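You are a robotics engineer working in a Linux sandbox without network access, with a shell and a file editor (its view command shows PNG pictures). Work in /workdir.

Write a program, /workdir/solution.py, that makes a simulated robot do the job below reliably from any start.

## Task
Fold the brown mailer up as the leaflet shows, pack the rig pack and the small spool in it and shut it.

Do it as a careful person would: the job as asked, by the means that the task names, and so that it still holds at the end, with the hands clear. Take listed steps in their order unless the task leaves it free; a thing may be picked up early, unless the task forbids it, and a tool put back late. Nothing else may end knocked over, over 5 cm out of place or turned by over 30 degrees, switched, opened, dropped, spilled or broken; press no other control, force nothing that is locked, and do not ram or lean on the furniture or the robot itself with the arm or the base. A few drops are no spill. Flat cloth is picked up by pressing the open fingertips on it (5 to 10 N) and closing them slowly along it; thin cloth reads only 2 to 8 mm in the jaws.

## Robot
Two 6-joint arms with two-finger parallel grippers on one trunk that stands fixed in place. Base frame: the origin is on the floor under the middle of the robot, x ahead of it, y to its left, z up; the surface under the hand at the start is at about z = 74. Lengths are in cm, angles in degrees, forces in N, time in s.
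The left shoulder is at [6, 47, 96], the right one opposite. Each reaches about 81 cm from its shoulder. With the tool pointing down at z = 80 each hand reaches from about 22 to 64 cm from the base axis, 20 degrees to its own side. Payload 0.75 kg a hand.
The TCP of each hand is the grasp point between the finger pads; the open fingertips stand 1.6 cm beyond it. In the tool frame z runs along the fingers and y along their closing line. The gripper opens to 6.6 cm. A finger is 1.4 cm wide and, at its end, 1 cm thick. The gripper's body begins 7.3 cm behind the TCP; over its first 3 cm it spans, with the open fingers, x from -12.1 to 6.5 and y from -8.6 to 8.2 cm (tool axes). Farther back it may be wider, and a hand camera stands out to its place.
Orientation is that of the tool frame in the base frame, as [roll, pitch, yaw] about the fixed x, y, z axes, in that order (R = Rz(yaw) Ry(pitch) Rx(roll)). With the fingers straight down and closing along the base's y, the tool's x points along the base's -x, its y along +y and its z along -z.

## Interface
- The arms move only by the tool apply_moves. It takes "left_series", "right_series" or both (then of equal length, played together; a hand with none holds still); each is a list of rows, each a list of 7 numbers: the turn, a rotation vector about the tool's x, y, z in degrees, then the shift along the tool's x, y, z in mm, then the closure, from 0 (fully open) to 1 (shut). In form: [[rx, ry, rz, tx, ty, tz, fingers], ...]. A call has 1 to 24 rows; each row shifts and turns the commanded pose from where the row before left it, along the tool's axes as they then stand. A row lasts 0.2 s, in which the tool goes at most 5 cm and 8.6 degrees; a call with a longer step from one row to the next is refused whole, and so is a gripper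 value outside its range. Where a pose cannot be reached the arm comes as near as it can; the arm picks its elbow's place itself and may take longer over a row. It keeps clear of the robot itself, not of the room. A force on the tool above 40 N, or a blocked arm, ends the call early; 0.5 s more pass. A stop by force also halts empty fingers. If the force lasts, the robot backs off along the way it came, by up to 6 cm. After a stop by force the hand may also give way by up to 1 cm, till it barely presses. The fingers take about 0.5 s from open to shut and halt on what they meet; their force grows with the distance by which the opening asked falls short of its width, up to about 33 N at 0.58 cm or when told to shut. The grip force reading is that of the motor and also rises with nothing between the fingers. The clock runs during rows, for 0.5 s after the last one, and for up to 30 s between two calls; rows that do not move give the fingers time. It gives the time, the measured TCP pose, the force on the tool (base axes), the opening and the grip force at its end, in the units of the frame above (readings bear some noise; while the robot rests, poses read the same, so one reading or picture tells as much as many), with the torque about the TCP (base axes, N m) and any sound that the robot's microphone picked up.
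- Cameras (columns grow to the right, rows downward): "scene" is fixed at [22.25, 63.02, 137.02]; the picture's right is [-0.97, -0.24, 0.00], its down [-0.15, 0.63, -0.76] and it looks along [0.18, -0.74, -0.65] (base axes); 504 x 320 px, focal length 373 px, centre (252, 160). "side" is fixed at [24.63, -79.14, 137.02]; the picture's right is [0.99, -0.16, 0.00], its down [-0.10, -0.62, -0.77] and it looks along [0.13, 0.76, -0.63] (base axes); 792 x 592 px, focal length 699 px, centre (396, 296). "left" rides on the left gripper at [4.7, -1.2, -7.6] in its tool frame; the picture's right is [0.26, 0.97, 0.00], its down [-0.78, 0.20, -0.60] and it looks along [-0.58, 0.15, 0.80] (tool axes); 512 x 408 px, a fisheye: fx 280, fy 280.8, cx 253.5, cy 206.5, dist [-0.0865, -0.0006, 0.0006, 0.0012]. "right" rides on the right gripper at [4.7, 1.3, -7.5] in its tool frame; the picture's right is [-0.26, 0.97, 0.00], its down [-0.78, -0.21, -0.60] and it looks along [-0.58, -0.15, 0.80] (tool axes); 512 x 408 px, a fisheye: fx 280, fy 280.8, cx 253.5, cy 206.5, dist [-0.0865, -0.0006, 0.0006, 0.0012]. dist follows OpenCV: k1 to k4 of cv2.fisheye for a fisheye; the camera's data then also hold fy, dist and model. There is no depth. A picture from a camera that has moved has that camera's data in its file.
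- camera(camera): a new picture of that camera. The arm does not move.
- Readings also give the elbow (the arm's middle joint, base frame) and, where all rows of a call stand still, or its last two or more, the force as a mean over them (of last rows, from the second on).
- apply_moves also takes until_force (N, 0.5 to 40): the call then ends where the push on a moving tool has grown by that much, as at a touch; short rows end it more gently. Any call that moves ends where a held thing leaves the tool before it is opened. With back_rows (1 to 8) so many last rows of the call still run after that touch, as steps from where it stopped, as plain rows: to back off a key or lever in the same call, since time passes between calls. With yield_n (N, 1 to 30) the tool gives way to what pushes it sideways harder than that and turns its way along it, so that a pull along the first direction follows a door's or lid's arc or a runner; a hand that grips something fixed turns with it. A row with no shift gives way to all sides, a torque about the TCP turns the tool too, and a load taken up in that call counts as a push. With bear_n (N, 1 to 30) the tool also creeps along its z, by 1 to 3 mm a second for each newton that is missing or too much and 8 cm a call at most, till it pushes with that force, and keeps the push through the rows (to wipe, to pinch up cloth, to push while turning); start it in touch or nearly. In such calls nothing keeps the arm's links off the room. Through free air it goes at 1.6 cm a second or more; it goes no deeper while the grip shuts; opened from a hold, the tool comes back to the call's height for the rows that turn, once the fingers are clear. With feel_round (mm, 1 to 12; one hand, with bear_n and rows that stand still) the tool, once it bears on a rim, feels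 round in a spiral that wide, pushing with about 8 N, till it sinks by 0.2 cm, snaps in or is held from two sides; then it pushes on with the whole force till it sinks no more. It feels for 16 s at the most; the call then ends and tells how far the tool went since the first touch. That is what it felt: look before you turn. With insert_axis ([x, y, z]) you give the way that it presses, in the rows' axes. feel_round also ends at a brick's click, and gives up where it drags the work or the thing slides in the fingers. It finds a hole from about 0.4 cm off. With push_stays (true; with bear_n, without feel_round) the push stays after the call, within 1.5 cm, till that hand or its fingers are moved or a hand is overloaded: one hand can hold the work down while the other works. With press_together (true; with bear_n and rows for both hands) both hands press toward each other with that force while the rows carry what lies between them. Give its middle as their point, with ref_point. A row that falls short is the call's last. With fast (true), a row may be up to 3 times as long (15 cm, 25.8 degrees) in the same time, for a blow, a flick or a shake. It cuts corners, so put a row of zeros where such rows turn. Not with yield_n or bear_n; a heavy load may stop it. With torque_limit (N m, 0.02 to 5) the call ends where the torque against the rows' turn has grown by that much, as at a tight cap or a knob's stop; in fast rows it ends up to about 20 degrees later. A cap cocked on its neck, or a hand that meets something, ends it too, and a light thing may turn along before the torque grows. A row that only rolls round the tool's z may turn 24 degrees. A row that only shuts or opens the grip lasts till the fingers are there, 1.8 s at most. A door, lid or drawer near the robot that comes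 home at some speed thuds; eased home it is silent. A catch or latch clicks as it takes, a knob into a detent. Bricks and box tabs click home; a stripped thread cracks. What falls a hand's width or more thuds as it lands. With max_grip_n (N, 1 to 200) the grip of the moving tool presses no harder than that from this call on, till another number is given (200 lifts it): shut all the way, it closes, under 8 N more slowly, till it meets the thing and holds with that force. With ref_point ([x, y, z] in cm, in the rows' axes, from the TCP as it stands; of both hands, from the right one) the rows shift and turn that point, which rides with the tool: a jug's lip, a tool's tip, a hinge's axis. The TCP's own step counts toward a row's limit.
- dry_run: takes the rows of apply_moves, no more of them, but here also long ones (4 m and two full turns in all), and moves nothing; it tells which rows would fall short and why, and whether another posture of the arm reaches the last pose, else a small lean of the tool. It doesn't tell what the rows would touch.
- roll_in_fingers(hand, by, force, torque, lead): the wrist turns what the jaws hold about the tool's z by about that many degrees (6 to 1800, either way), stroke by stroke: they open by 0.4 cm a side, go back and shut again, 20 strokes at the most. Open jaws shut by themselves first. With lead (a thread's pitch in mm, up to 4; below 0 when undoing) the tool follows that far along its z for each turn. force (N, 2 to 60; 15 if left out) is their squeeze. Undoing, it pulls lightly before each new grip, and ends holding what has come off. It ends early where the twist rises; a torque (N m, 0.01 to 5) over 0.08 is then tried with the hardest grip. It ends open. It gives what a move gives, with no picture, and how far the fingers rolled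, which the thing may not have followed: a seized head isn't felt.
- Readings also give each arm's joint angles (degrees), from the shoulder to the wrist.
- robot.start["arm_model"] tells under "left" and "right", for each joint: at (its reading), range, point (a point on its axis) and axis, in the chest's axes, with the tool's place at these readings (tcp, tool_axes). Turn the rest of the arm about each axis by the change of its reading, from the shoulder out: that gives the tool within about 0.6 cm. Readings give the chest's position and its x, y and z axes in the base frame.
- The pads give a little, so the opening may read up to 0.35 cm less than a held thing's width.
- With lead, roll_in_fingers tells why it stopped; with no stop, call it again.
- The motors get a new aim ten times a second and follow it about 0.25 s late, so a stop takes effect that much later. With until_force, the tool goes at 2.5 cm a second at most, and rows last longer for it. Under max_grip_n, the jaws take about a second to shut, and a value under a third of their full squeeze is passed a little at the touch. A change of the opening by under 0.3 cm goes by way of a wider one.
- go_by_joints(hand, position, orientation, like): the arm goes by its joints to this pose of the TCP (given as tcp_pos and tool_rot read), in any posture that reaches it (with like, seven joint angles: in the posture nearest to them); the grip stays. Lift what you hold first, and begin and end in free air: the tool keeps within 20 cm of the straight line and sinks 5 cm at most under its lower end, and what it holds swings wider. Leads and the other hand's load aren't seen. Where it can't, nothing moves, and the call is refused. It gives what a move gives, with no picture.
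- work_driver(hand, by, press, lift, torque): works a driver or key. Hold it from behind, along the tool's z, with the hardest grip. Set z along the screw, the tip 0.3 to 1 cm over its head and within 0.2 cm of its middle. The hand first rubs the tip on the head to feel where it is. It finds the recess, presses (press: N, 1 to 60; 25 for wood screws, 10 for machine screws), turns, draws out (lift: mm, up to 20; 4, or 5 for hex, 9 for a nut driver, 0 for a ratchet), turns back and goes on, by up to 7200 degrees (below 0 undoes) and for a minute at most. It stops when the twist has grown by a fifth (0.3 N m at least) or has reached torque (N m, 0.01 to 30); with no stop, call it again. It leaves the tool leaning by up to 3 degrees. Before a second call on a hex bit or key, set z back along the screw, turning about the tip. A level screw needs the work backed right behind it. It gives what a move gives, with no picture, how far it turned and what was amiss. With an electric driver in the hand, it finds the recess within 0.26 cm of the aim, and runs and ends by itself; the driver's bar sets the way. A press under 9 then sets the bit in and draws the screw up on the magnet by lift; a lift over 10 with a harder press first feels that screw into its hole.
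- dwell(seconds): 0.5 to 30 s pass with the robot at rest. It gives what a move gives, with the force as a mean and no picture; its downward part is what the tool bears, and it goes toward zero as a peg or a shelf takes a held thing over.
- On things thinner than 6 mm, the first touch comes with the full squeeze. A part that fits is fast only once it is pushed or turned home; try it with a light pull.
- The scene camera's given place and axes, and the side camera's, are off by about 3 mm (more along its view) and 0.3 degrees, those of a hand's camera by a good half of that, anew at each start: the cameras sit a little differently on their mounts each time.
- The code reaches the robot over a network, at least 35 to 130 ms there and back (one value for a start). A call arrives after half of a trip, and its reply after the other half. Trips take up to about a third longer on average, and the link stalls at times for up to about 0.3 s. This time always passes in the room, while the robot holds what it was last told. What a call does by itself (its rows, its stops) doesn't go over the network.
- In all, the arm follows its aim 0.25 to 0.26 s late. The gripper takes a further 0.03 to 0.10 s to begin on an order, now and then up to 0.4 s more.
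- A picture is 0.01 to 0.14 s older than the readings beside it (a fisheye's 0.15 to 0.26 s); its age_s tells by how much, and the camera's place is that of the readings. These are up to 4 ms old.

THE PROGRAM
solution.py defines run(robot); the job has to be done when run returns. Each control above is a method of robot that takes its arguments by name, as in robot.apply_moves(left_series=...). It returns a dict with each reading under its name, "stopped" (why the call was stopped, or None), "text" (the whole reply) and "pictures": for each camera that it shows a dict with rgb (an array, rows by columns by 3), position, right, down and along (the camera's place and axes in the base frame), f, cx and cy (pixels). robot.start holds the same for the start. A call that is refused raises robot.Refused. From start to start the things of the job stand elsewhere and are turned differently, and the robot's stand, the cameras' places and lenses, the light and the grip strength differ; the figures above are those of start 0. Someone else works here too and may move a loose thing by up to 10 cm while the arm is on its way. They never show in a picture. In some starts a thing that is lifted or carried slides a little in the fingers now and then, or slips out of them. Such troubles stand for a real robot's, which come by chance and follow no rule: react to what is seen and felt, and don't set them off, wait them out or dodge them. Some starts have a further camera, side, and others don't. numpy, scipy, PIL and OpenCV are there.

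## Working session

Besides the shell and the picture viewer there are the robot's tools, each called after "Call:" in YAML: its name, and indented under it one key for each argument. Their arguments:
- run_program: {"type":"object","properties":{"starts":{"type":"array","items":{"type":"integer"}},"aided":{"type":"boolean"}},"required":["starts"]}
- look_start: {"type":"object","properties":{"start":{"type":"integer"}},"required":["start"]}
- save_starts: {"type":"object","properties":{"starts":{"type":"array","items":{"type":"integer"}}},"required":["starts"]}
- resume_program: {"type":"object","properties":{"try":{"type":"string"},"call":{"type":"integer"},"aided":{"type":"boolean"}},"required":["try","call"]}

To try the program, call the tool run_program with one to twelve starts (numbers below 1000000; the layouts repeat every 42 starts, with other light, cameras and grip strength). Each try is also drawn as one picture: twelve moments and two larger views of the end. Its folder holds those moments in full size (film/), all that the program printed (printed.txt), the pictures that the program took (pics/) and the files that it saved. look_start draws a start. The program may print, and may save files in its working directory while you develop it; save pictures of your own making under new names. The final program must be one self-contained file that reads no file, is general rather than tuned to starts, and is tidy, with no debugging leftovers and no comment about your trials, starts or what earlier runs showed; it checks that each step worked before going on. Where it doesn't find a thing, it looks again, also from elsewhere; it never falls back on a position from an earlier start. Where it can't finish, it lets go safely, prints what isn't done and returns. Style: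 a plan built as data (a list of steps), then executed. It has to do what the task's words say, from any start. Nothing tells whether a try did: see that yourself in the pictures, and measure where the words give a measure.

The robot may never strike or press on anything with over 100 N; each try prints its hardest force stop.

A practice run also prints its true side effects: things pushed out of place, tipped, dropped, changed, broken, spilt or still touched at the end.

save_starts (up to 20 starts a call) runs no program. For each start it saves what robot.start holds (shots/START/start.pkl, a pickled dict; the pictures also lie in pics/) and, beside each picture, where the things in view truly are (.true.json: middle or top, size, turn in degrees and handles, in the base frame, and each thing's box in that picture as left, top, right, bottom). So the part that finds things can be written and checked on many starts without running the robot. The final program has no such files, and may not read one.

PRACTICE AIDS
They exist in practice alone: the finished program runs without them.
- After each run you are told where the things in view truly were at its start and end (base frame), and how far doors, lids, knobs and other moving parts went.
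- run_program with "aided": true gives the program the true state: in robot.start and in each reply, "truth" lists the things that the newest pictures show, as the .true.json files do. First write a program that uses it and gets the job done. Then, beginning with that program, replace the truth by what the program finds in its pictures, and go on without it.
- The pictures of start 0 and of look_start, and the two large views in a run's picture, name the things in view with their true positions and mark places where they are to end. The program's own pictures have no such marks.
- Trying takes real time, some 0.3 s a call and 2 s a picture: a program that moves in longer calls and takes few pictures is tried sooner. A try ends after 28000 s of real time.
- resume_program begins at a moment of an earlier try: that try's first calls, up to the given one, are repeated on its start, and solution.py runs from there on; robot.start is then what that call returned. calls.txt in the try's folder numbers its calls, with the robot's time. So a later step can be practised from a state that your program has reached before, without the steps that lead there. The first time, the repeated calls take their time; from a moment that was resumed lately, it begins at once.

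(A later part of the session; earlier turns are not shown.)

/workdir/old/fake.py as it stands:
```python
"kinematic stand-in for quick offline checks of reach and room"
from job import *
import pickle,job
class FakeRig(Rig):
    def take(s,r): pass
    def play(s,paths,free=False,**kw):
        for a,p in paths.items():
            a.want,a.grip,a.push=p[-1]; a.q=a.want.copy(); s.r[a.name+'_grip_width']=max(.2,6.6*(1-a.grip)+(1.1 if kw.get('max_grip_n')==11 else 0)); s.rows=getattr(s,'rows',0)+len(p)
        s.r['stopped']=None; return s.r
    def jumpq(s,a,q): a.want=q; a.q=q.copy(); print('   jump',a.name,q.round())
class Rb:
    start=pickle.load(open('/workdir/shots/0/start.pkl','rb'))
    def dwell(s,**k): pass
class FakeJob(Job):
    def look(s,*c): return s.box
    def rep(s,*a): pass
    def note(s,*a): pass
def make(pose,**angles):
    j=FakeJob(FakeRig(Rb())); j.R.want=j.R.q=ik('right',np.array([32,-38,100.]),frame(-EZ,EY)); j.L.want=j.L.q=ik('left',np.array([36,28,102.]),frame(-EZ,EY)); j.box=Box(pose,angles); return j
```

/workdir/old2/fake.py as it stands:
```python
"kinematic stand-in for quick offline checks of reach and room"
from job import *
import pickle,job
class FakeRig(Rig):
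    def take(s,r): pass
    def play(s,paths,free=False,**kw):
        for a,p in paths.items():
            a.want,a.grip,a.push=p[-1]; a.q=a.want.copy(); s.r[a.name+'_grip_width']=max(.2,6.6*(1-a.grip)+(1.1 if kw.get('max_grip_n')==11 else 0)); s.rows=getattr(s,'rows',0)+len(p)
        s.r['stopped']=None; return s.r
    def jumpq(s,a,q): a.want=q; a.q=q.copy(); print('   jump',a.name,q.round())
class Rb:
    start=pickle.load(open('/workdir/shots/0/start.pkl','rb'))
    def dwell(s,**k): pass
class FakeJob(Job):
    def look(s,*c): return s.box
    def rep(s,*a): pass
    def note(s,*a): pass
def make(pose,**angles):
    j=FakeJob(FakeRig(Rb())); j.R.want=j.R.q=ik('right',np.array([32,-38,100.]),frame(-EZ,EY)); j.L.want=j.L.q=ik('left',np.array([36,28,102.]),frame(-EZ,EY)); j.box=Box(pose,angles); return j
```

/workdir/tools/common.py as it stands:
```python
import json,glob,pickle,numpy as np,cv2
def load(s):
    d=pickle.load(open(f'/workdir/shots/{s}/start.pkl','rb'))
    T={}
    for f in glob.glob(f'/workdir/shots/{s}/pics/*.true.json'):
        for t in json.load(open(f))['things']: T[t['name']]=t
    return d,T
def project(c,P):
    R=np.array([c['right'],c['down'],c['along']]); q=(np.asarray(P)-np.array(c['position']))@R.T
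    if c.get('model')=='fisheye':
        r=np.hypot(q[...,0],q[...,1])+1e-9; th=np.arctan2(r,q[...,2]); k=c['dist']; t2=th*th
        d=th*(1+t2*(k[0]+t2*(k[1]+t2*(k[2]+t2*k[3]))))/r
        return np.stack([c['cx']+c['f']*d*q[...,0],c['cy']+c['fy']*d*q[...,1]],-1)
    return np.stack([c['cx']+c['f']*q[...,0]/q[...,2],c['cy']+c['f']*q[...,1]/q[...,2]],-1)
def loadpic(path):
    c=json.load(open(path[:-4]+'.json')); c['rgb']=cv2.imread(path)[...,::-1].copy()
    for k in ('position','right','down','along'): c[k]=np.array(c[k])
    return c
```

```bash
cd /workdir && sed -n 270,530p parts/5_job.py; cat harness.py
```

```text
        self.look(back_earL=(18, 60))

    def push(self, arm, name, plan, keys, seconds, rest, **also):
        """Push a panel over, give its crease time to set, and let it spring back."""
        _, (over, back) = self.begin(arm, plan, keys, [name])
        before = self.box
        self.go(arm, *over)
        self.wait(seconds)
        self.box = before.folded(**{name: rest}, **also)
        self.go(arm, *back)
        self.look(before, **{name: sorted((before[name], rest * 1.15))})

    def crease_front(self):
        """The right hand presses the right flap on the table while the left folds the front wall far over.
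        The nearer the two are to one line, the less the blank turns away."""
        def plan(x, tilt, spin):
            R = self.box.tool(0, tilt, spin)
            p = self.box.at(x, 2.5, CARD + lowest(R))
            return [[Way(p + 6 * EZ, R, 0), Way(p + .8 * EZ), Way(p, push=-18 * EZ, rows=3)]]
        choices = [list(product([x], (45, 35, 52), (0, 180, 270))) for x in (11.5, 13, 15, 17.5, 19.7)]
        keys = next((keys for keys in choices if self.choose(self.right, plan, keys)[0] > .6), choices[-1])
        _, (ways,) = self.begin(self.right, plan, keys)
        self.go(self.right, *ways)
        self.grips[self.right] = Grip('flap', None, 0)
        self.rig.bear(self.right, 20)
        self.push(self.left, 'front', lambda *key: front_ways(self.box, 6.8, *key, 157, 88), product(SPINS, (0, 15)), 6, 88,
                  front_earL=-14, front_earR=-14)
        self.park(self.right)

    def raise_back(self):
        """Roll the back wall far over by its ear, then slide the mailer to its next place."""
        self.park(self.right)
        rolled = dict(back=80, back_earL=0)
        there = self.station(BOXING, self.box.folded(**rolled))

        def route(box):
            up = box.moved([39, np.clip(box.pose[1], 17, 22), -67]).folded(back=95, back_earL=0)
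            return [up, up.folded(back=136, back_earL=-17), up, up.folded(**rolled), up.folded(**rolled).moved(there)]
        keys = [(180 - slope, 2.2) for slope in (22, 28, 36)]
        self.pinch(self.left, 'back_earL', (-10.9, 8.6), keys, route, max(58 - self.box['back_earL'], 0), .7)
        states = route(self.box)
        self.lead(self.left, *states[:2])
        self.wait(5)
        self.lead(self.left, *states[2:])
        self.let_go(self.left)
        self.box = self.box.folded(back=73, back_earL=5)
        self.look(back=(0, 84))

    def hold_back(self):
        """The right hand pinches the back wall from its right end, sets it upright and presses it down."""
        keys = [(slope, 6 / cosd(slope)) for slope in (26, 30, 36, 44)]
        self.pinch(self.right, 'back', (7.2, 8.6), keys, lambda box: [box.folded(back=90)], slack=1.5,
                   but=['back_earR', 'lid', 'wingR'], push=16)

    def recline(self):
        _, (over, back) = self.begin(self.left, lambda *key: recline_ways(self.box, *key, -70),
                                     product((270, 235), SPINS), ['tuck'])
        self.go(self.left, *over)
        self.wait(2)
        self.box = self.box.folded(lid=-44, wingR=22)
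        self.go(self.left, *back)
        self.look(lid=(-56, 0), wingR=(0, 30))

    def fold_ear(self, name):
        sign, back = SIDE[name[-1]], name.startswith('back')

        def plan(lean, spin):
            def axes(angle):
                part = np.clip((angle - 15) / 55, 0, 1) if back else 1
                return self.box.tool(90 - sign * (90 + lean[0] * part), 48 + (lean[1] - 48) * part, spin)
            return push_ways(self.box, name, (sign * 11.9, 6.6 if back else -6.6), 152, 80, axes)
        leans = (0, 15), (0, 35), (35, 25), (35, 40), (70, 25)
        keys, sagged = list(product(leans, SPINS)), dict(front=78) if name == 'front_earL' else {}
        if sign > 0:
            self.present(self.right, plan, keys, [name], self.tipped())
        self.push(self.left if sign < 0 else self.right, name, plan, keys, 3, 86, **sagged)

    def right_front(self):
        """Set the front wall upright."""
        self.push(self.left, 'front', lambda spin: front_ways(self.box, -3.5, spin, 0, 97, 82), product(SPINS), 1, 88)

    def close_left(self):
        """The right hand raises the mailer so that the left gets under the flap and rolls it over."""
        key, (scoop, lift, roll) = self.begin(self.left, lambda *key: side_ways('L', *key, self.box, self.box, 9),
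                                              product((-.4, -1.1), (180, 0), (8, 0, 14)), side_angles('L'))
        level = self.box
        self.lead(self.right, level.folded(tip=-5, lift=1.05) if level['outerL'] < 30 else level)
        self.go(self.left, *scoop)
        self.lead(self.right, level, push=16)
        self.go(self.left, *lift, *roll)
        self.latch(self.left, 'L', *key)

    def close_right(self):
        """The left hand sets the tipped mailer down while the right raises the flap, and then makes way."""
        left, right = self.left, self.right
        there = self.station(CLOSING, self.box.folded(tip=0, lift=0, **side_angles('R', 90, 90, 90)))
        plan = lambda *key: side_ways('R', *key, self.box, self.box.moved(there).folded(tip=0, lift=0), -10)
        keys = list(product((-.4,), (180, 0), (14, 8, 20, 0, -10)))
        self.present(right, plan, keys, side_angles('R'), self.tipped())
        key, (scoop, lift, roll) = self.begin(right, plan, keys, side_angles('R'))
        self.go(right, *scoop)
        held = [Way(*self.grips[left].pose(way.box), step=9) for way in lift]
        self.rig.play({right: right.path(lift, 20), left: left.path(held, 20)})
        self.box = lift[-1].box
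        self.let_go(left)
        self.go(left, Way(left.pose(left.want)[0] + 1.5 * EZ - 7 * self.box.R[:, 0]))
        self.go(right, *roll)
        self.latch(right, 'R', *key)

    def latch(self, arm, side, along, spin, lean):
        """Squeeze the double wall and rock the hand, now hard, now lightly, till the tab drops into its slot."""
        box, clicks = self.box, self.rig.clicks
        p, upright = astride(box, side, along, spin, lean)
        self.box = box.folded(**side_angles(side, 90, 79, 100), front=87, back=90,
                              **{'front_ear' + side: 90, 'back_ear' + side: 90})
        self.go(arm, Way(p, upright, 0, rows=2), Way(rows=2))
        for gap, push, tilts in ROCKING:
            self.go(arm, *[Way(p, box.tool(90 + 90 * SIDE[side], tilt, spin, lean), gap, -push * EZ, 3) for tilt in tilts],
                    sliding=True)
            if self.rig.clicks > clicks:
                break
        self.go(arm, Way(p, upright, push=NOTHING, rows=2), Way(gap=3, rows=3), Way(p + 7.5 * EZ), sliding=True)
        self.look(*(self.box.folded(**side_angles(side, 51, *sprung)) for sprung in ((54, 62), (37, 67))), box)

    def seat(self, side):
        """Press a side wall's top strip till its tab clicks into the base."""
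        arm, clicks = self.left if side == 'L' else self.right, self.rig.clicks

        def plan(*key):
            p, R = astride(self.box, side, *key, 1.05, 6.15)
            return [[Way(p + 2.5 * EZ, R, 0), Way(p + .5 * EZ), Way(p, push=-(28 + 3 * self.attempt) * EZ, rows=4), Way(rows=3),
                     Way(p + .3 * EZ, push=NOTHING, rows=2), Way(p + 5 * EZ)]]
        _, (ways,) = self.begin(arm, plan, product((-.4,), (180, 0), (8, 14, 0, 20)))
        self.go(arm, *ways)
        self.box = self.box.folded(**side_angles(side, 90, 91, 89))
        self.look(**{'top' + side: (63, 91)})
        if self.rig.clicks > clicks or self.box['top' + side] > 84:
            self.seated.add(side)

    def take_wall(self, arm, side, *states):
        """Pinch a finished side wall from above, in a way that allows for these states."""
        def plan(*key):
            p, R = astride(self.box, side, *key)
            return [[Way(p + 7.5 * EZ, R, 3.4), Way(p)],
                    [Way(*astride(state, side, *key), 1, box=state) for state in self.box.toward(*states)[::3]]]
        self.park(self.other(arm))
        (along, spin, lean), (ways, _) = self.begin(arm, plan, product((-1,), (180, 0), (14, 7, 0, -7)),
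                                                    [*side_angles(side), 'front_ear' + side, 'back_ear' + side], 3)
        self.go(arm, *ways)
        self.grips[arm] = Grip('wall', partial(astride, side=side, along=along, spin=spin, lean=lean), 3, 6.5)
        self.go(arm, Way(gap=0, rows=4))

    def tipped(self):
        """States with the right end in the air, those that suit the right arm best first."""
        ranked = sorted(product((0, -2, 3), (0, 2, 4, 7), (0, -12, 12), (0, 2, 4)),
                        key=lambda change: length(np.multiply(change, [1, 1, .25, .8])))
        return [self.box.moved(np.add(TIPPED, change[:3])).folded(tip=10, lift=change[3]) for change in ranked]

    def tip_up(self):
        """Raise the mailer's right end by its left wall."""
        self.take_wall(self.left, 'L', self.box.folded(tip=10), self.tipped()[0], self.box.moved(CLOSING))
        self.lead(self.left, self.box.folded(tip=10))

    def pack_ways(self, item, place, grasp_spin, spin, lean):
        """Pick an item up from above and lay it in the mailer, with the jaws across the mailer's width."""
        box, R0 = self.box, hand_axes(0, 0, grasp_spin, lean)
        swing, tips = wrap(box.pose[2] + spin - grasp_spin), lowest(R0) + .2
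        R1 = turn(EZ * swing) @ R0
        ahead = lambda R: R[:, 2] * [1, 1, 0] / -R[2, 2] * (THICK / 2 - tips)
        p0, p1 = place[:3] + ahead(R0) + (tips - THICK / 2) * EZ, box.at(item.slot, 0, CARD + .2 + tips) + ahead(R1)
        above = p1 + 7 * (EZ - .5 * R1[:, 2]) / (1 - .5 * R1[2, 2])
        lifted = np.r_[p0[:2], p0[2] + 3.5]
        carry = [Way(np.r_[(lifted + (above - lifted) * part)[:2], min(above[2], lifted[2] + 9 * part)],
                     turn(EZ * swing * part) @ R0, touch=-1) for part in np.arange(1, 7) / 6]
        return ([Way(p0 - 8 * R0[:, 2], R0, OPEN), Way(p0, step=1.5)],
                [Way(lifted, gap=item.width, step=1.5)] + carry + [Way(p1, step=1.5, touch=-1)],
                [Way(gap=item.width + .7, rows=3), Way(above), Way(above + 5 * EZ)])

    def pack(self, item):
        arm = self.right
        self.park(self.left)
        place = self.find_item(item)
        for _ in range(3):
            spins = range(0, 360, 20) if item.round else (place[3], place[3] + 180)
            keys = product(spins, (270, 90), (0, 10, -10, 18, -18, 25, -25, 32, -32, 40))
            key = self.approach(arm, lambda *key: self.pack_ways(item, place, *key), keys, ['boards', 'base'])
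            before, place = place, self.find_item(item, place)
            if length(place[:2] - before[:2]) < 1.5:
                break
        else:
            raise Stuck(f'the {item.name} does not stay in its place')
        key = (key[0] if item.round else key[0] + wrap(2 * (place[3] - key[0])) / 2, *key[1:])
        down, _, _ = self.pack_ways(item, place, *key)
        self.go(arm, *down, free=True)
        self.go(arm, Way(gap=0, rows=4))
        if abs(arm.width - item.width) > .6:
            raise Stuck(f'the hand missed the {item.name}')
        _, carry, leave = self.pack_ways(item, place, *key)
        self.go(arm, *[replace(way, gap=0) for way in carry[:-1]])
        self.look()
        _, carry, leave = self.pack_ways(item, place, *key)
        self.go(arm, *carry[-2:])
        self.go(arm, *leave)
        self.packed.add(item.name)

    def hold_lid(self):
        keys = [(slope, 7.1 / cosd(slope)) for slope in (10, 22, 34)]
        self.box = self.box.folded(wingR=0)
        self.pinch(self.right, 'lid', (5.6, 15.5), keys, lambda box: [box.folded(lid=-8)], slack=2,
                   but=['wingR', 'tuck'], push=6)

    def fold_wing(self, side, top):
        sign = SIDE[side]

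        def plan(azimuth, tilt, spin):
            R = self.box.tool(90 - sign * (90 + azimuth), tilt, spin)
            return push_ways(self.box, 'wing' + side, (sign * 11.3, 16.4), top, 85, lambda angle: R)
        self.push(self.left if sign < 0 else self.right, 'wing' + side, plan,
                  product((0, -20, 20), (50, 65, 80), (0, 90, 180, 270)), 3, 92)

    def fold_tuck(self):
        def plan(lean, spin):
            R = self.box.tool(*lean, spin)
            return push_ways(self.box, 'tuck', (-4, 24.4), 118, 62, lambda angle: R)
        self.push(self.left, 'tuck', plan, product([(180, 35), (180, 55), (150, 35)], range(0, 360, 45)), 2, 56)

    def hold_tuck(self):
        keys = [(azimuth, 3.2 / sind(azimuth)) for azimuth in (90, 115, 135)]
        self.pinch(self.left, 'tuck', (-2, 23), keys, lambda box: [box], slack=1.3, push=12)
        self.let_go(self.right)

    def tuck_in(self):
        """The right hand props the back wall while the left brings the lid down."""
        def plan(azimuth, spin):
            R, behind_it = self.box.tool(azimuth, 58, spin), self.box.R[:, 1]
            p = touching(self.box, 'back', (4.5, 9.3), R, -.1)
            return [[Way(p + 3 * behind_it - 4 * R[:, 2], R, 0), Way(p + 1.5 * behind_it), Way(p)]]
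        self.let_go(self.left)
        _, (ways,) = self.begin(self.right, plan, product((15, 30, 45), range(0, 360, 45)), ['back'])
        self.go(self.right, *ways)
        self.grips[self.right] = Grip('prop', None, 0, 8)
        _, (ways,) = self.begin(self.left, lambda *key: shut_ways(self.box, *key), product((3,), (90, 270)), ['tuck', 'lid'])
        before = self.box
        self.box = before.folded(lid=73, tuck=95)
        self.go(self.left, *ways, sliding=True)
        self.look(before, before.folded(lid=49, tuck=65), lid=(30, 90))

    def press_lid(self):
        def plan(spin):
            p, R = self.box.at(0, -3.3, 6.1), self.box.tool(0, 0, spin)
            return [[Way(p + 6 * EZ, R, 0), Way(p + 2.4 * EZ), Way(p, step=.5), Way(push=-26 * EZ, rows=5), Way(rows=3),
                     Way(p + .4 * EZ, push=NOTHING, rows=2), Way(p + 8 * EZ)]]
        _, (ways,) = self.begin(self.left, plan, product((0, 90, 180, 270)), ['lid', 'tuck'])
        self.go(self.left, *ways)
        self.box = self.box.folded(lid=90, tuck=90)
        self.park(self.right)
        self.look(lid=(48, 90))

"development only: runs mailer.py with logging, checkpoints and (optionally) the truth in place of vision"
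import sys,os,time,pickle,copy,traceback
sys.path.insert(0,'/workdir')
import mailer
from mailer import *
np.set_printoptions(precision=1,suppress=True,linewidth=200)
NAMES={'front wall':'front','back wall':'back','lid':'lid','tuck flap':'tuck'}
for w,s in(('left','L'),('right','R')):
    NAMES.update({f'{w} front ear':'front_ear'+s,f'{w} back ear':'back_ear'+s,f'{w} lid wing':'wing'+s,f'{w} outer wall':'outer'+s,f'{w} wall top':'top'+s,f'{w} inner wall':'inner'+s})
short=lambda n:n.replace('front_ear','fe').replace('back_ear','be').replace('outer','o').replace('inner','i').replace('top','t').replace('wing','w')
def log(*a):
    with open('log.txt','a') as f: print(*a,file=f)
class Proxy:
    def __init__(s,robot,calls=0):
        s.robot,s.start,s.Refused,s.calls,s.truth,s.time,s.pics=robot,robot.start,robot.Refused,calls,{},0,[]; s.note(robot.start); s.wait=0; s.peak=0
    def note(s,r):
        for t in r.get('truth') or []: s.truth[t['name']]=dict(t,call=s.calls)
        s.time=r.get('time',s.time)
    shown={}; nth=0
    def trace(s,r,kw):
        h='left' if 'left_series' in kw else 'right'; b=s.job.box; A={NAMES[t['name'][13:]]:t['now'] for t in r.get('truth') or [] if 'now' in t and t['name'][13:] in NAMES}
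        new={k:v for k,v in A.items() if abs(v-s.shown.get(k,0))>2}; s.shown={**s.shown,**new}
        log('    ~%s w%.2f/%.0f'%(h[0],r[h+'_grip_width'],r[h+'_finger_force']),'F%d,%d,%d'%tuple(np.array(r[h+'_ft_force'])@b.R),' '.join(f'{short(k)}={v:.0f}' for k,v in new.items()))
    def __getattr__(s,name):
        def call(**kw):
            t=time.time(); s.calls+=1
            try: r=getattr(s.robot,name)(**kw)
            except s.Refused as e: log('    refused',name,str(e)[:110]); raise
            s.wait+=time.time()-t; s.note(r)
            if name=='camera': s.pics.append((s.calls,kw['camera'])); s.nth+=1
            if r.get('stopped'): log('    stop',s.calls,re.sub('stopped in |the force on the tool passed its limit at |\\(the readings.*','',str(r['stopped']))[:70])
            if TRACE and name=='apply_moves' and (lambda h:r[h+'_grip_width']>.5 and r[h+'_finger_force']>2 or r[h+'_ft_force'][2]>7)('left' if 'left_series' in kw else 'right') and s.job.key.split()[0] in TRACE: s.trace(r,kw)
            for m in re.findall('heard[^\n]*',r['text']): log('    ',s.calls,m[:40])
            return r
        return call
class DevJob(Job):
    use_truth=True; offset=NOTHING; last=NOTHING; shown={}; key=''
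    def true_box(s,base,since):
        T={k:t for k,t in s.rig.robot.truth.items() if t['call']>=since}
        if 'brown mailer' not in T: return None,{}
        m=T['brown mailer']; A={NAMES[k[13:]]:t['now'] for k,t in T.items() if 'now' in t and k[13:] in NAMES}
        s.tilt=m['tilt']
        return Box(s.offset+[*m['centre'][:2],m['yaw']],{**base.angles,**{k:v for k,v in A.items() if abs(v)>1.5 or base[k]}}),A
    def choose(s,arm,*a,**k):
        r=s.chosen=super().choose(arm,*a,**k); return r
    def approach(s,*a,**k):
        try: return super().approach(*a,**k)
        finally: r=s.chosen; log('   ',','.join('%.3g'%v for v in np.hstack(r[2])) if r[2] else '','' if r[0]>.7 else '%.1f %s'%(r[0],r[1][4:10]))
    def observe(s,states,doubt):
        rb=s.rig.robot; since=rb.calls+1; rb.pics=[]; t0=time.process_time()
        state=dict(states=[(b.pose,b.angles) for b in states],doubt=doubt,arms=copy.deepcopy(s.rig.arms),grips=[g.name for g in s.grips.values()],step=s.key,
                   cameras={n:(c.errors.copy(),c.table,c.table_share) for n,c in s.eyes.cameras.items()})
        try: seen=super().observe(states,doubt); err=None
        except Stuck as e: seen,err=None,e
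        true,A=s.true_box(states[0],since)
        pickle.dump(dict(state,pics=rb.pics,nth=rb.nth,true=true and (true.pose,true.angles),known=A),open('look_%03d.pkl'%since,'wb'))
        ref=true or seen
        if ref:
            new={k:v for k,v in ref.angles.items() if abs(v-s.shown.get(k,0))>2.5}; s.shown={**s.shown,**new}
            off='' if not true else 'LOST' if seen is None else (str(seen.pose-true.pose) if seen.apart(true)>.5 else '')+' '.join(f'{short(k)}{seen[k]-v:+.0f}' for k,v in A.items() if abs(seen[k]-v)>5)
            moved=abs(ref.pose-s.last)@[1,1,.3]>.9; s.last=ref.pose if moved else s.last
            if new or off or moved: log('    @%d'%since,'%.1f,%.1f,%.0f'%tuple(ref.pose) if moved else '',' '.join(f'{short(k)}={v:.0f}' for k,v in new.items()),('TILT%d'%s.tilt if true and s.tilt else ''),'<'+off+'>' if off else '')
        if s.use_truth and true: return true
        if err: raise err
        return seen
    def find_item(s,item,near=None):
        rb=s.rig.robot; rb.pics=[]
        if near is None: s.travel(s.right,s.right.posture(np.array([38,-18,96.]),frame(-EZ,EY)),OPEN)
        for c in s.eyes.fixed+['right']: s.rig.picture(c)
        t=rb.truth[item.name]; place=np.array([*t['centre'],t['yaw']]); log('    item',place)
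        pickle.dump(dict(arms=copy.deepcopy(s.rig.arms),pics=rb.pics,nth=rb.nth,truth=rb.truth,box=(s.box.pose,s.box.angles),near=near,item=item.name,cameras={n:(c.errors.copy(),c.table,c.table_share) for n,c in s.eyes.cameras.items()}),open('item_%03d.pkl'%rb.calls,'wb'))
        return place
    def save(s,name):
        rb=s.rig.robot; s.rig.robot=None; shots=s.eyes.shots; s.eyes.shots=[]; 
        try: pickle.dump(s,open(name,'wb'))
        finally: s.rig.robot=rb; s.eyes.shots=shots
def wrap_steps():
    for i,stage in enumerate(PLAN):
        for step in stage.steps:
            def act(job,*args,inner=step.act,i=i):
                rb=job.rig.robot; job.key=inner.__name__+''.join(' '+str(getattr(a,'name',a)) for a in args[:1]); job.stage=i
                log(f'{job.key} c{rb.calls}'); job.save('ck_%03d.pkl'%rb.calls)
                try: inner(job,*args)
                except Stuck as e: log('    STUCK','' if str(e).startswith('stopped') else e); raise
            step.act=act
T0=time.time(); TRACE=[]; mailer.print=lambda *a:None
def go(robot,truth=True,stop=99,resume=None,first=None,trace=()):
    wrap_steps()
    if resume:
        job=pickle.load(open(resume,'rb')); job.rig.robot=Proxy(robot,int(resume[-7:-4])); first=job.stage if first is None else first
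    else: job=DevJob(Proxy(robot)); first=0
    job.use_truth=truth; rb=job.rig.robot; rb.job=job; TRACE.extend(trace)
    try:
        for i,stage in list(enumerate(PLAN))[first:stop]:
            if not complete(job,stage): log('FAILED',stage.name); print('FAILED',stage.name); break
        else: log('ALL DONE')
        job.stage=i+1; job.save('ck_%03d.pkl'%rb.calls); log(f'end call {rb.calls} t={rb.time:.0f} real={time.time()-T0:.0f}/{rb.wait:.0f}')
        if stop==99:
            for arm in(job.left,job.right): job.park(arm)
    except Exception: log(traceback.format_exc()); print('CRASH')
    return job
def survey_report(job):
    m=job.rig.robot.truth.get('brown mailer')
    if m: job.offset=(job.box.pose-[*m['centre'][:2],m['yaw']])*[1,1,0]; log('    blank off',job.offset)
    for n,c in job.eyes.cameras.items():
        res=[v.reckoned(c.errors).offset_to(seen.carried(job.box.R,job.box.origin)) for v,seen,_ in job.eyes.shots if v.camera is c]
        log('   ',n,len(res),c.errors,'rms',np.sqrt(np.mean(np.square(res),0)).round(2).tolist() if res else '')
    t=job.table; img=np.dstack([t.to_leaflet==0,t.to_edge>0,t.to_board==0]).astype(np.uint8)*200
    for pose,col in((job.box.pose,(255,255,255)),(job.station(FOLDING,job.box),(0,0,0))):
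        for p in job.box.moved(pose).rim(): i,k=np.rint((p[:2]-t.CORNER)/t.CELL).astype(int); img[np.clip(i,0,159),np.clip(k,0,219)]=col
    cv2.imwrite('table.png',img[::-1,::-1])
_survey=Job.survey
def survey(job): _survey(job); survey_report(job)
PLAN[0].steps[0].act=survey
```

```bash
cd /workdir; ls; cat last.sh; cat scan.py; cat tools/looks.py
```

```text
__pycache__
build.sh
ck
fake.py
harness.py
last.sh
mailer.py
old
old2
parts
pics
runs
scan.py
shots
solution.py
start0
tools
view
#!/bin/bash
# last.sh [start] [from-line-pattern]: log of the newest try
d=$(ls -d /workdir/runs/*_start${1:-*} | tail -1); echo $d; sed -n "/${2:-.}/,\$p" $d/log.txt | sed 's/\[ */[/; s/  */ /g' | awk '/^[a-zA-Z]/{printf "\n%s",$0;next}{printf " ;%s",$0}' | cut -c1-${3:-420}; echo
import sys; sys.path.insert(0,'/workdir')
from fake import *
tables=pickle.load(open('/workdir/ck/tables.pkl','rb'))
_ap=Job.approach; CH=[]
def approach(s,arm,*a,**k):
    try: return _ap(s,arm,*a,**k)
    finally: CH.append(OUT[-1])
Job.approach=approach
for s in map(int,sys.argv[1:]):
    j=make(s,tables[s]); CH.clear(); t=time.time()
    try: why=dry(j)
    except Exception as e: why=traceback.format_exc()[-300:]
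    low={}
    for k,r,what,key,pose in CH:
        if r<(-.15 if k[:4] in("rais","pack") else .25): low[k]='%.1f %s'%(r,what[:6])
    print(s,'%ds'%(time.time()-t),'; '.join(f'{k} {v}' for k,v in low.items()),'=> '+why if why else '',flush=True)
import sys,glob,pickle,os; sys.path[:0]=['/workdir','/workdir/tools']
from harness import *
from common import loadpic
def files(run): return sorted(f for f in glob.glob(f'{run}/pics/*.png') if not os.path.basename(f).startswith('000'))
def picfiles(run,L):
    F=files(run)
    if 'nth' in L: return F[L['nth']-len(L['pics']):L['nth']]
    calls=[int(l.split()[0]) for l in open(run+'/calls.txt') if l.split()[-1]=='camera']
    for shift in (0,1,2,3):
        try: out=[F[calls.index(c-shift)] for c,_ in L['pics']]
        except ValueError: continue
        if all(f.endswith(n+'.png') for f,(_,n) in zip(out,L['pics'])): return out
class Rb: pass
def views(run,L):
    out=[]
    for f,(_,n) in zip(picfiles(run,L),L['pics']):
        pic=loadpic(f); cam=Camera(pic,L['arms'].get(n)); e,cam.table,cam.table_share=L['cameras'][n]; cam.errors[:]=e
        out.append(View(pic,cam,L['arms'].values())); out[-1].name=n; out[-1].raw=pic['rgb']
    return out
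def draw(v,box,col=(0,255,0),img=None):
    img=np.ascontiguousarray(v.raw[...,::-1]).copy() if img is None else img
    for name,pts in OUTLINES.items():
        for a,b in zip(pts,np.roll(pts,1,0)):
            P=np.array([box.on(name,*p) for p in np.linspace(a,b,6)]); cv2.polylines(img,[np.rint(v.pixels(P)*8).astype(np.int32)],False,col,1,cv2.LINE_AA,3)
    return img
def load_look(spec):
    r,s,n=spec.split(':'); run=f'/workdir/runs/{int(r):03d}_start{s}'
    f=(glob.glob(f'{run}/look_{int(n):03d}.pkl')+glob.glob(f'{run}/item_{int(n):03d}.pkl'))[0]; return run,pickle.load(open(f,'rb'))
def tile(v,img,centre,size=400):
    "crop round a point"
    if not v.camera.arm:
        c=v.pixels(centre); h=int(v.camera.focal[0]*26/length(centre-v.place.position)); x,y=np.clip(c,h,[img.shape[1]-h,img.shape[0]-h]).astype(int); img=img[max(y-h,0):y+h,max(x-h,0):x+h]
    return cv2.resize(img,(size*img.shape[1]//img.shape[0],size),interpolation=cv2.INTER_CUBIC)
def sheet(rows,out='/tmp/m.png'):
    rows=[np.hstack(r) for r in rows]; w=max(r.shape[1] for r in rows); cv2.imwrite(out,np.vstack([np.pad(r,((0,0),(0,w-r.shape[1]),(0,0))) for r in rows]))
if __name__=='__main__':
    rows=[]
    for spec in sys.argv[1:]:
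        run,L=load_look(spec); c=Box(*(L.get('true') or L.get('box') or L['states'][0])).at(0,0,4)
        rows.append([tile(v,np.ascontiguousarray(v.raw[...,::-1]),c,360) for v in views(run,L)])
    sheet(rows)
```

```bash
cd /workdir && ls runs | tail -8; cat runs/079_start5/log.txt | cut -c1-130 | grep -v '~' | tail -90
```

```text
076_start2
077_start13
077_start2
078_start2
079_start13
079_start2
079_start20
079_start5
    180,15 0.9 stand
    @116  front=87 feL=-13 feR=-13  
raise_back c121
    158,2.2,-1 0.2 table
    stop 128 row 5 (left hand): the held thing left the tool; the commanded pose is
    STUCK 
raise_back c134
    158,2.2,-1 0.4 table
    @146 37.2,16.1,-86 back=75 beL=-1  <LOST>
hold_back c148
    30,6.93,1 0.1 joints
    @157  back=90  
recline c160
    235,180 
    @165    <front-8>
    @172  lid=-40 wR=10  <front-7 wR-11>
fold_ear back_earL c175
    35,40,330 
    @185  beL=83  <beL-6>
fold_ear front_earL c188
    0,15,30 
    @199 38.5,15.1,-87 front=78 feL=13 TILT1 
fold_ear front_earL c202
    0,15,30 
    @211  feL=56  
fold_ear front_earL c214
    0,15,30 
    @223  feL=86  
right_front c226
    330 
    @235  front=88  
close_left c238
    -0.4,180,14 
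     251 heard: click
    @253 37.8,15.0,-85 beL=89 feL=89 oL=90 tL=82 iL=97 TILT1 
seat L c256
    -0.4,180,14 
    @263  tL=95 iL=84  
tip_up c266
    -1,0,0 1.0 stand
    @271    <tL+6>
fold_ear back_earR c276
    70,25,180 0.8 joints
    70,25,150 
    @279 32.0,12.9,-90 tip=10 TILT10 
    @286  beR=81 TILT10 <beR+7>
fold_ear front_earR c289
    0,15,120 0.8 joints
    0,15,0 
    @299  front=91 feR=84 TILT10 <feR+10>
close_right c302
    -0.4,180,14 -0.6 things around
    -0.4,180,14 0.1 things around
    -0.4,180,14 -0.6 things around
    -0.4,180,14 -0.6 things around
    -0.4,180,14 0.1 things around
    -0.4,180,14 0.4 things around
    -0.4,180,14 -0.6 things around
    -0.4,0,14 -2.4 stand
    -0.4,180,14 -0.6 things around
    -0.4,180,14 -0.6 things around
    -0.4,180,14 0.7 joints
    -0.4,180,14 
    @307  lift=4 TILT10 
     318 heard: click
    @320 31.2,11.3,-91 beR=89 feR=90 oR=90 tR=80 iR=100 lift=0 tip=0  <tR-6>
seat R c323
    -0.4,180,14 
    @325    <tR-5>
    @330  tR=95 iR=84  <iR+7 tR-12>
pack rig pack c333
    item [  44.3  -14.9   75.7 -106. ]
    74,90,-25 -0.0 mailer
    item [  44.3  -14.9   75.7 -106. ]
    @346 26.3,28.5,-114 lid=-34  <LOST>
    STUCK the right arm does not reach
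pack rig pack c356
    item [  29.6   11.8   74.8 -171. ]
     -99.0 joints
    STUCK the right arm has no room for the joints
pack rig pack c365
    item [  29.6   11.8   74.8 -171. ]
     -99.0 joints
    STUCK the right arm has no room for the joints
pack rig pack c375
    item [  29.6   11.8   74.8 -171. ]
     -99.0 joints
    STUCK the right arm has no room for the joints
FAILED packing the rig pack
end call 384 t=544 real=903/812
```

```bash
cd /workdir && grep -h -B3 -A3 refused runs/079_*/log.txt | grep -v '~' | cut -c1-160 | head -40; cat fake.py; for s in 2 13; do ./last.sh $s "^fold_ear" 260 | head -32; done
```

```text
    0,15,0 
    stop 296 row 18 (right hand): 40 N 
    STUCK 
    refused go_by_joints it found no way there; nothing moved
    @303 32.4,14.8,-91 front=91 feR=91 oR=3 tip=0 TILT7 <[ 0.4 -0.5 -1.1]feR-104 front-6 oL+12>
tip_up c306
    -1,0,0 
"kinematic stand-in: runs the plan with ideal outcomes, to check reach and room"
import sys,pickle,time; sys.path[:0]=['/workdir','/workdir/tools']
import harness; from harness import *
from common import load
OUT=[]
class Rb:
    class Refused(Exception): pass
class FakeRig(Rig):
    rows_n=holding=0
    def play(s,paths,squeeze=200,**kw):
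        for a,p in paths.items():
            a.want,a.gap,a.push=p[-1]; a.q=a.want.copy(); a.width=max(s.holding or .3,a.gap+(1.1 if squeeze<20 else 0)); s.holding=s.holding if a.gap>0 else 0; s.rows_n+=len(p)
    def jump(s,a,q): a.want=q; a.q=q.copy()
    def wait(s,t): pass
mailer.Rig=FakeRig
class FakeJob(Job):
    def observe(s,states,doubt): return states[0]
    def choose(s,arm,*a,**k):
        r=super().choose(arm,*a,**k); OUT.append((s.key,r[0],r[1][4:],r[2],s.box.pose)); return r
    def find_item(s,item,near=None): s.rig.holding=item.width; return s.items[item.name]
class Open:
    def room(s,p): return 9
    room_to_lie=lambda s,r:9
def make(start,table=None):
    d,T=load(start); rb=Rb(); rb.start=d; j=FakeJob(rb); m=T['brown mailer']; j.box=Box([*m['centre'][:2],m['yaw']]); j.table=table or Open(); j.key=''
    j.items={n:np.array([*T[n]['centre'],T[n]['yaw']]) for n in('rig pack','small spool')}
    j.park(j.right); return j
def dry(j,first=1,last=99):
    for stage in PLAN[first:last]:
        for step in stage.steps:
            j.key=step.act.__name__+''.join(' '+str(getattr(a,'name',a)) for a in step.args[:1])
            for j.attempt in range(step.tries):
                if step.done(j): break
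                try: step.act(j,*step.args)
                except Stuck as e: return f'{j.key}: {e} at {j.box.pose}'
            if not step.done(j): return f'{j.key} not done'
if __name__=='__main__':
    j=make(int(sys.argv[1])); t=time.time(); print(dry(j),time.time()-t,j.rig.rows_n)
    for o in OUT: print(o[0],'%.1f'%o[1],o[2],str(o[3]).replace('np.float64',''),o[4])
/workdir/runs/079_start2

fold_ear back_earL c209 ; 35,25,330  ; @219 35.8,17.6,-101 beL=84 
fold_ear front_earL c222 ; 0,15,300  ; @224 lid=-40  ; @231 37.2,16.9,-102 front=78 feL=43 
fold_ear front_earL c234 ; 0,15,300  ; @243 36.2,16.8,-98 beL=74 feL=74 <beL+5>
right_front c246 ; 240  ; @248 front=87  ; @255 36.3,17.0,-100 
close_left c258 ; -0.4,180,14  ; ~r w0.23/23 F3,0,13 iL=5 tL=6 wR=29 oL=10 back=89 feR=-13 lid=-38 beL=74 ; ~l w4.11/2 F-1,-1,2 iL=72 beR=3 tL=63 oL=90 beL=90 feL=90 front=80 ; ~l w3.99/4 F-6,-3,5 iL=85 ; ~l w0.91/23 F-1,2,-5 iL=117 ; ~l w1.41/23 F-11,-5,10  ;
FAILED closing the left side
end call 281 t=409 real=675/613

/workdir/runs/079_start13

fold_ear back_earL c202 ; 35,40,330  ; @212 beL=86 
fold_ear front_earL c215 ; 0,35,300  ; @224 35.9,15.4,-95 front=78 lid=-40 feL=83 
right_front c227 ; 210  ; @229 front=85  ; @236 front=88 
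close_left c239 ; -1.1,180,8  ; ~r w0.29/22 F3,-2,12 iL=4 tL=5 wR=26 back=88 oL=9 lid=-39 feR=-15 feL=83 ; ~l w0.91/21 F6,4,-3 oL=90 iL=111 feL=90 tL=69 beL=90 front=86 ; ~l w1.35/21 F-5,-3,4 iL=100 tL=80 ; 251 heard: click ; @253 beL=89 feL=89 oL=90 tL=80 iL=
seat L c256 ; -0.4,180,8  ; @263 lid=-36 tL=93 iL=86 <tL-7 iL+5>
tip_up c266 ; -1,0,0  ; @271 35.7,15.7,-93 wR=17 
fold_ear back_earR c276 ; 70,25,180 0.8 joints ; 70,25,180  ; @279 32.0,13.0,-90 tip=10 TILT9  ; @286 beR=77 TILT9 
fold_ear front_earR c289 ; 35,25,180 0.8 joints ; 0,15,0  ; stop 296 row 18 (right hand): 40 N  ; STUCK  ; refused go_by_joints it found no way there; nothing moved ; @303 32.4,14.8,-91 front=91 feR=91 oR=3 tip=0 TILT7 <[0.4 -0.5 -1.1]feR-104 front-6 oL+12>
tip_up c306 ; -1,0,0  ; @310 32.6,14.0,-83 back=87 feR=56 TILT33 <LOST> ; -1,0,0  ; @314 TILT29 <LOST>
fold_ear front_earR c319 ; 35,25,240 0.8 joints ; 0,15,120  ; @322 31.2,13.2,-90 oR=0 tip=10 TILT9  ; @329 beR=68 feR=76 TILT9 <feR+9>
close_right c332 ; -0.4,180,14 -0.6 things around ; -0.4,180,14 0.5 things around ; -0.4,180,14 -0.6 things around ; -0.4,180,14 -0.6 things around ; -0.4,180,14 0.7 joints ; ~l w0.88/20 F2,3,-2 iL=88 tL=92 front=91 back=85 lid=-33 feR=76 beR=68 ; -0.4,180,14 
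FAILED closing the right side
end call 356 t=528 real=854/773
```

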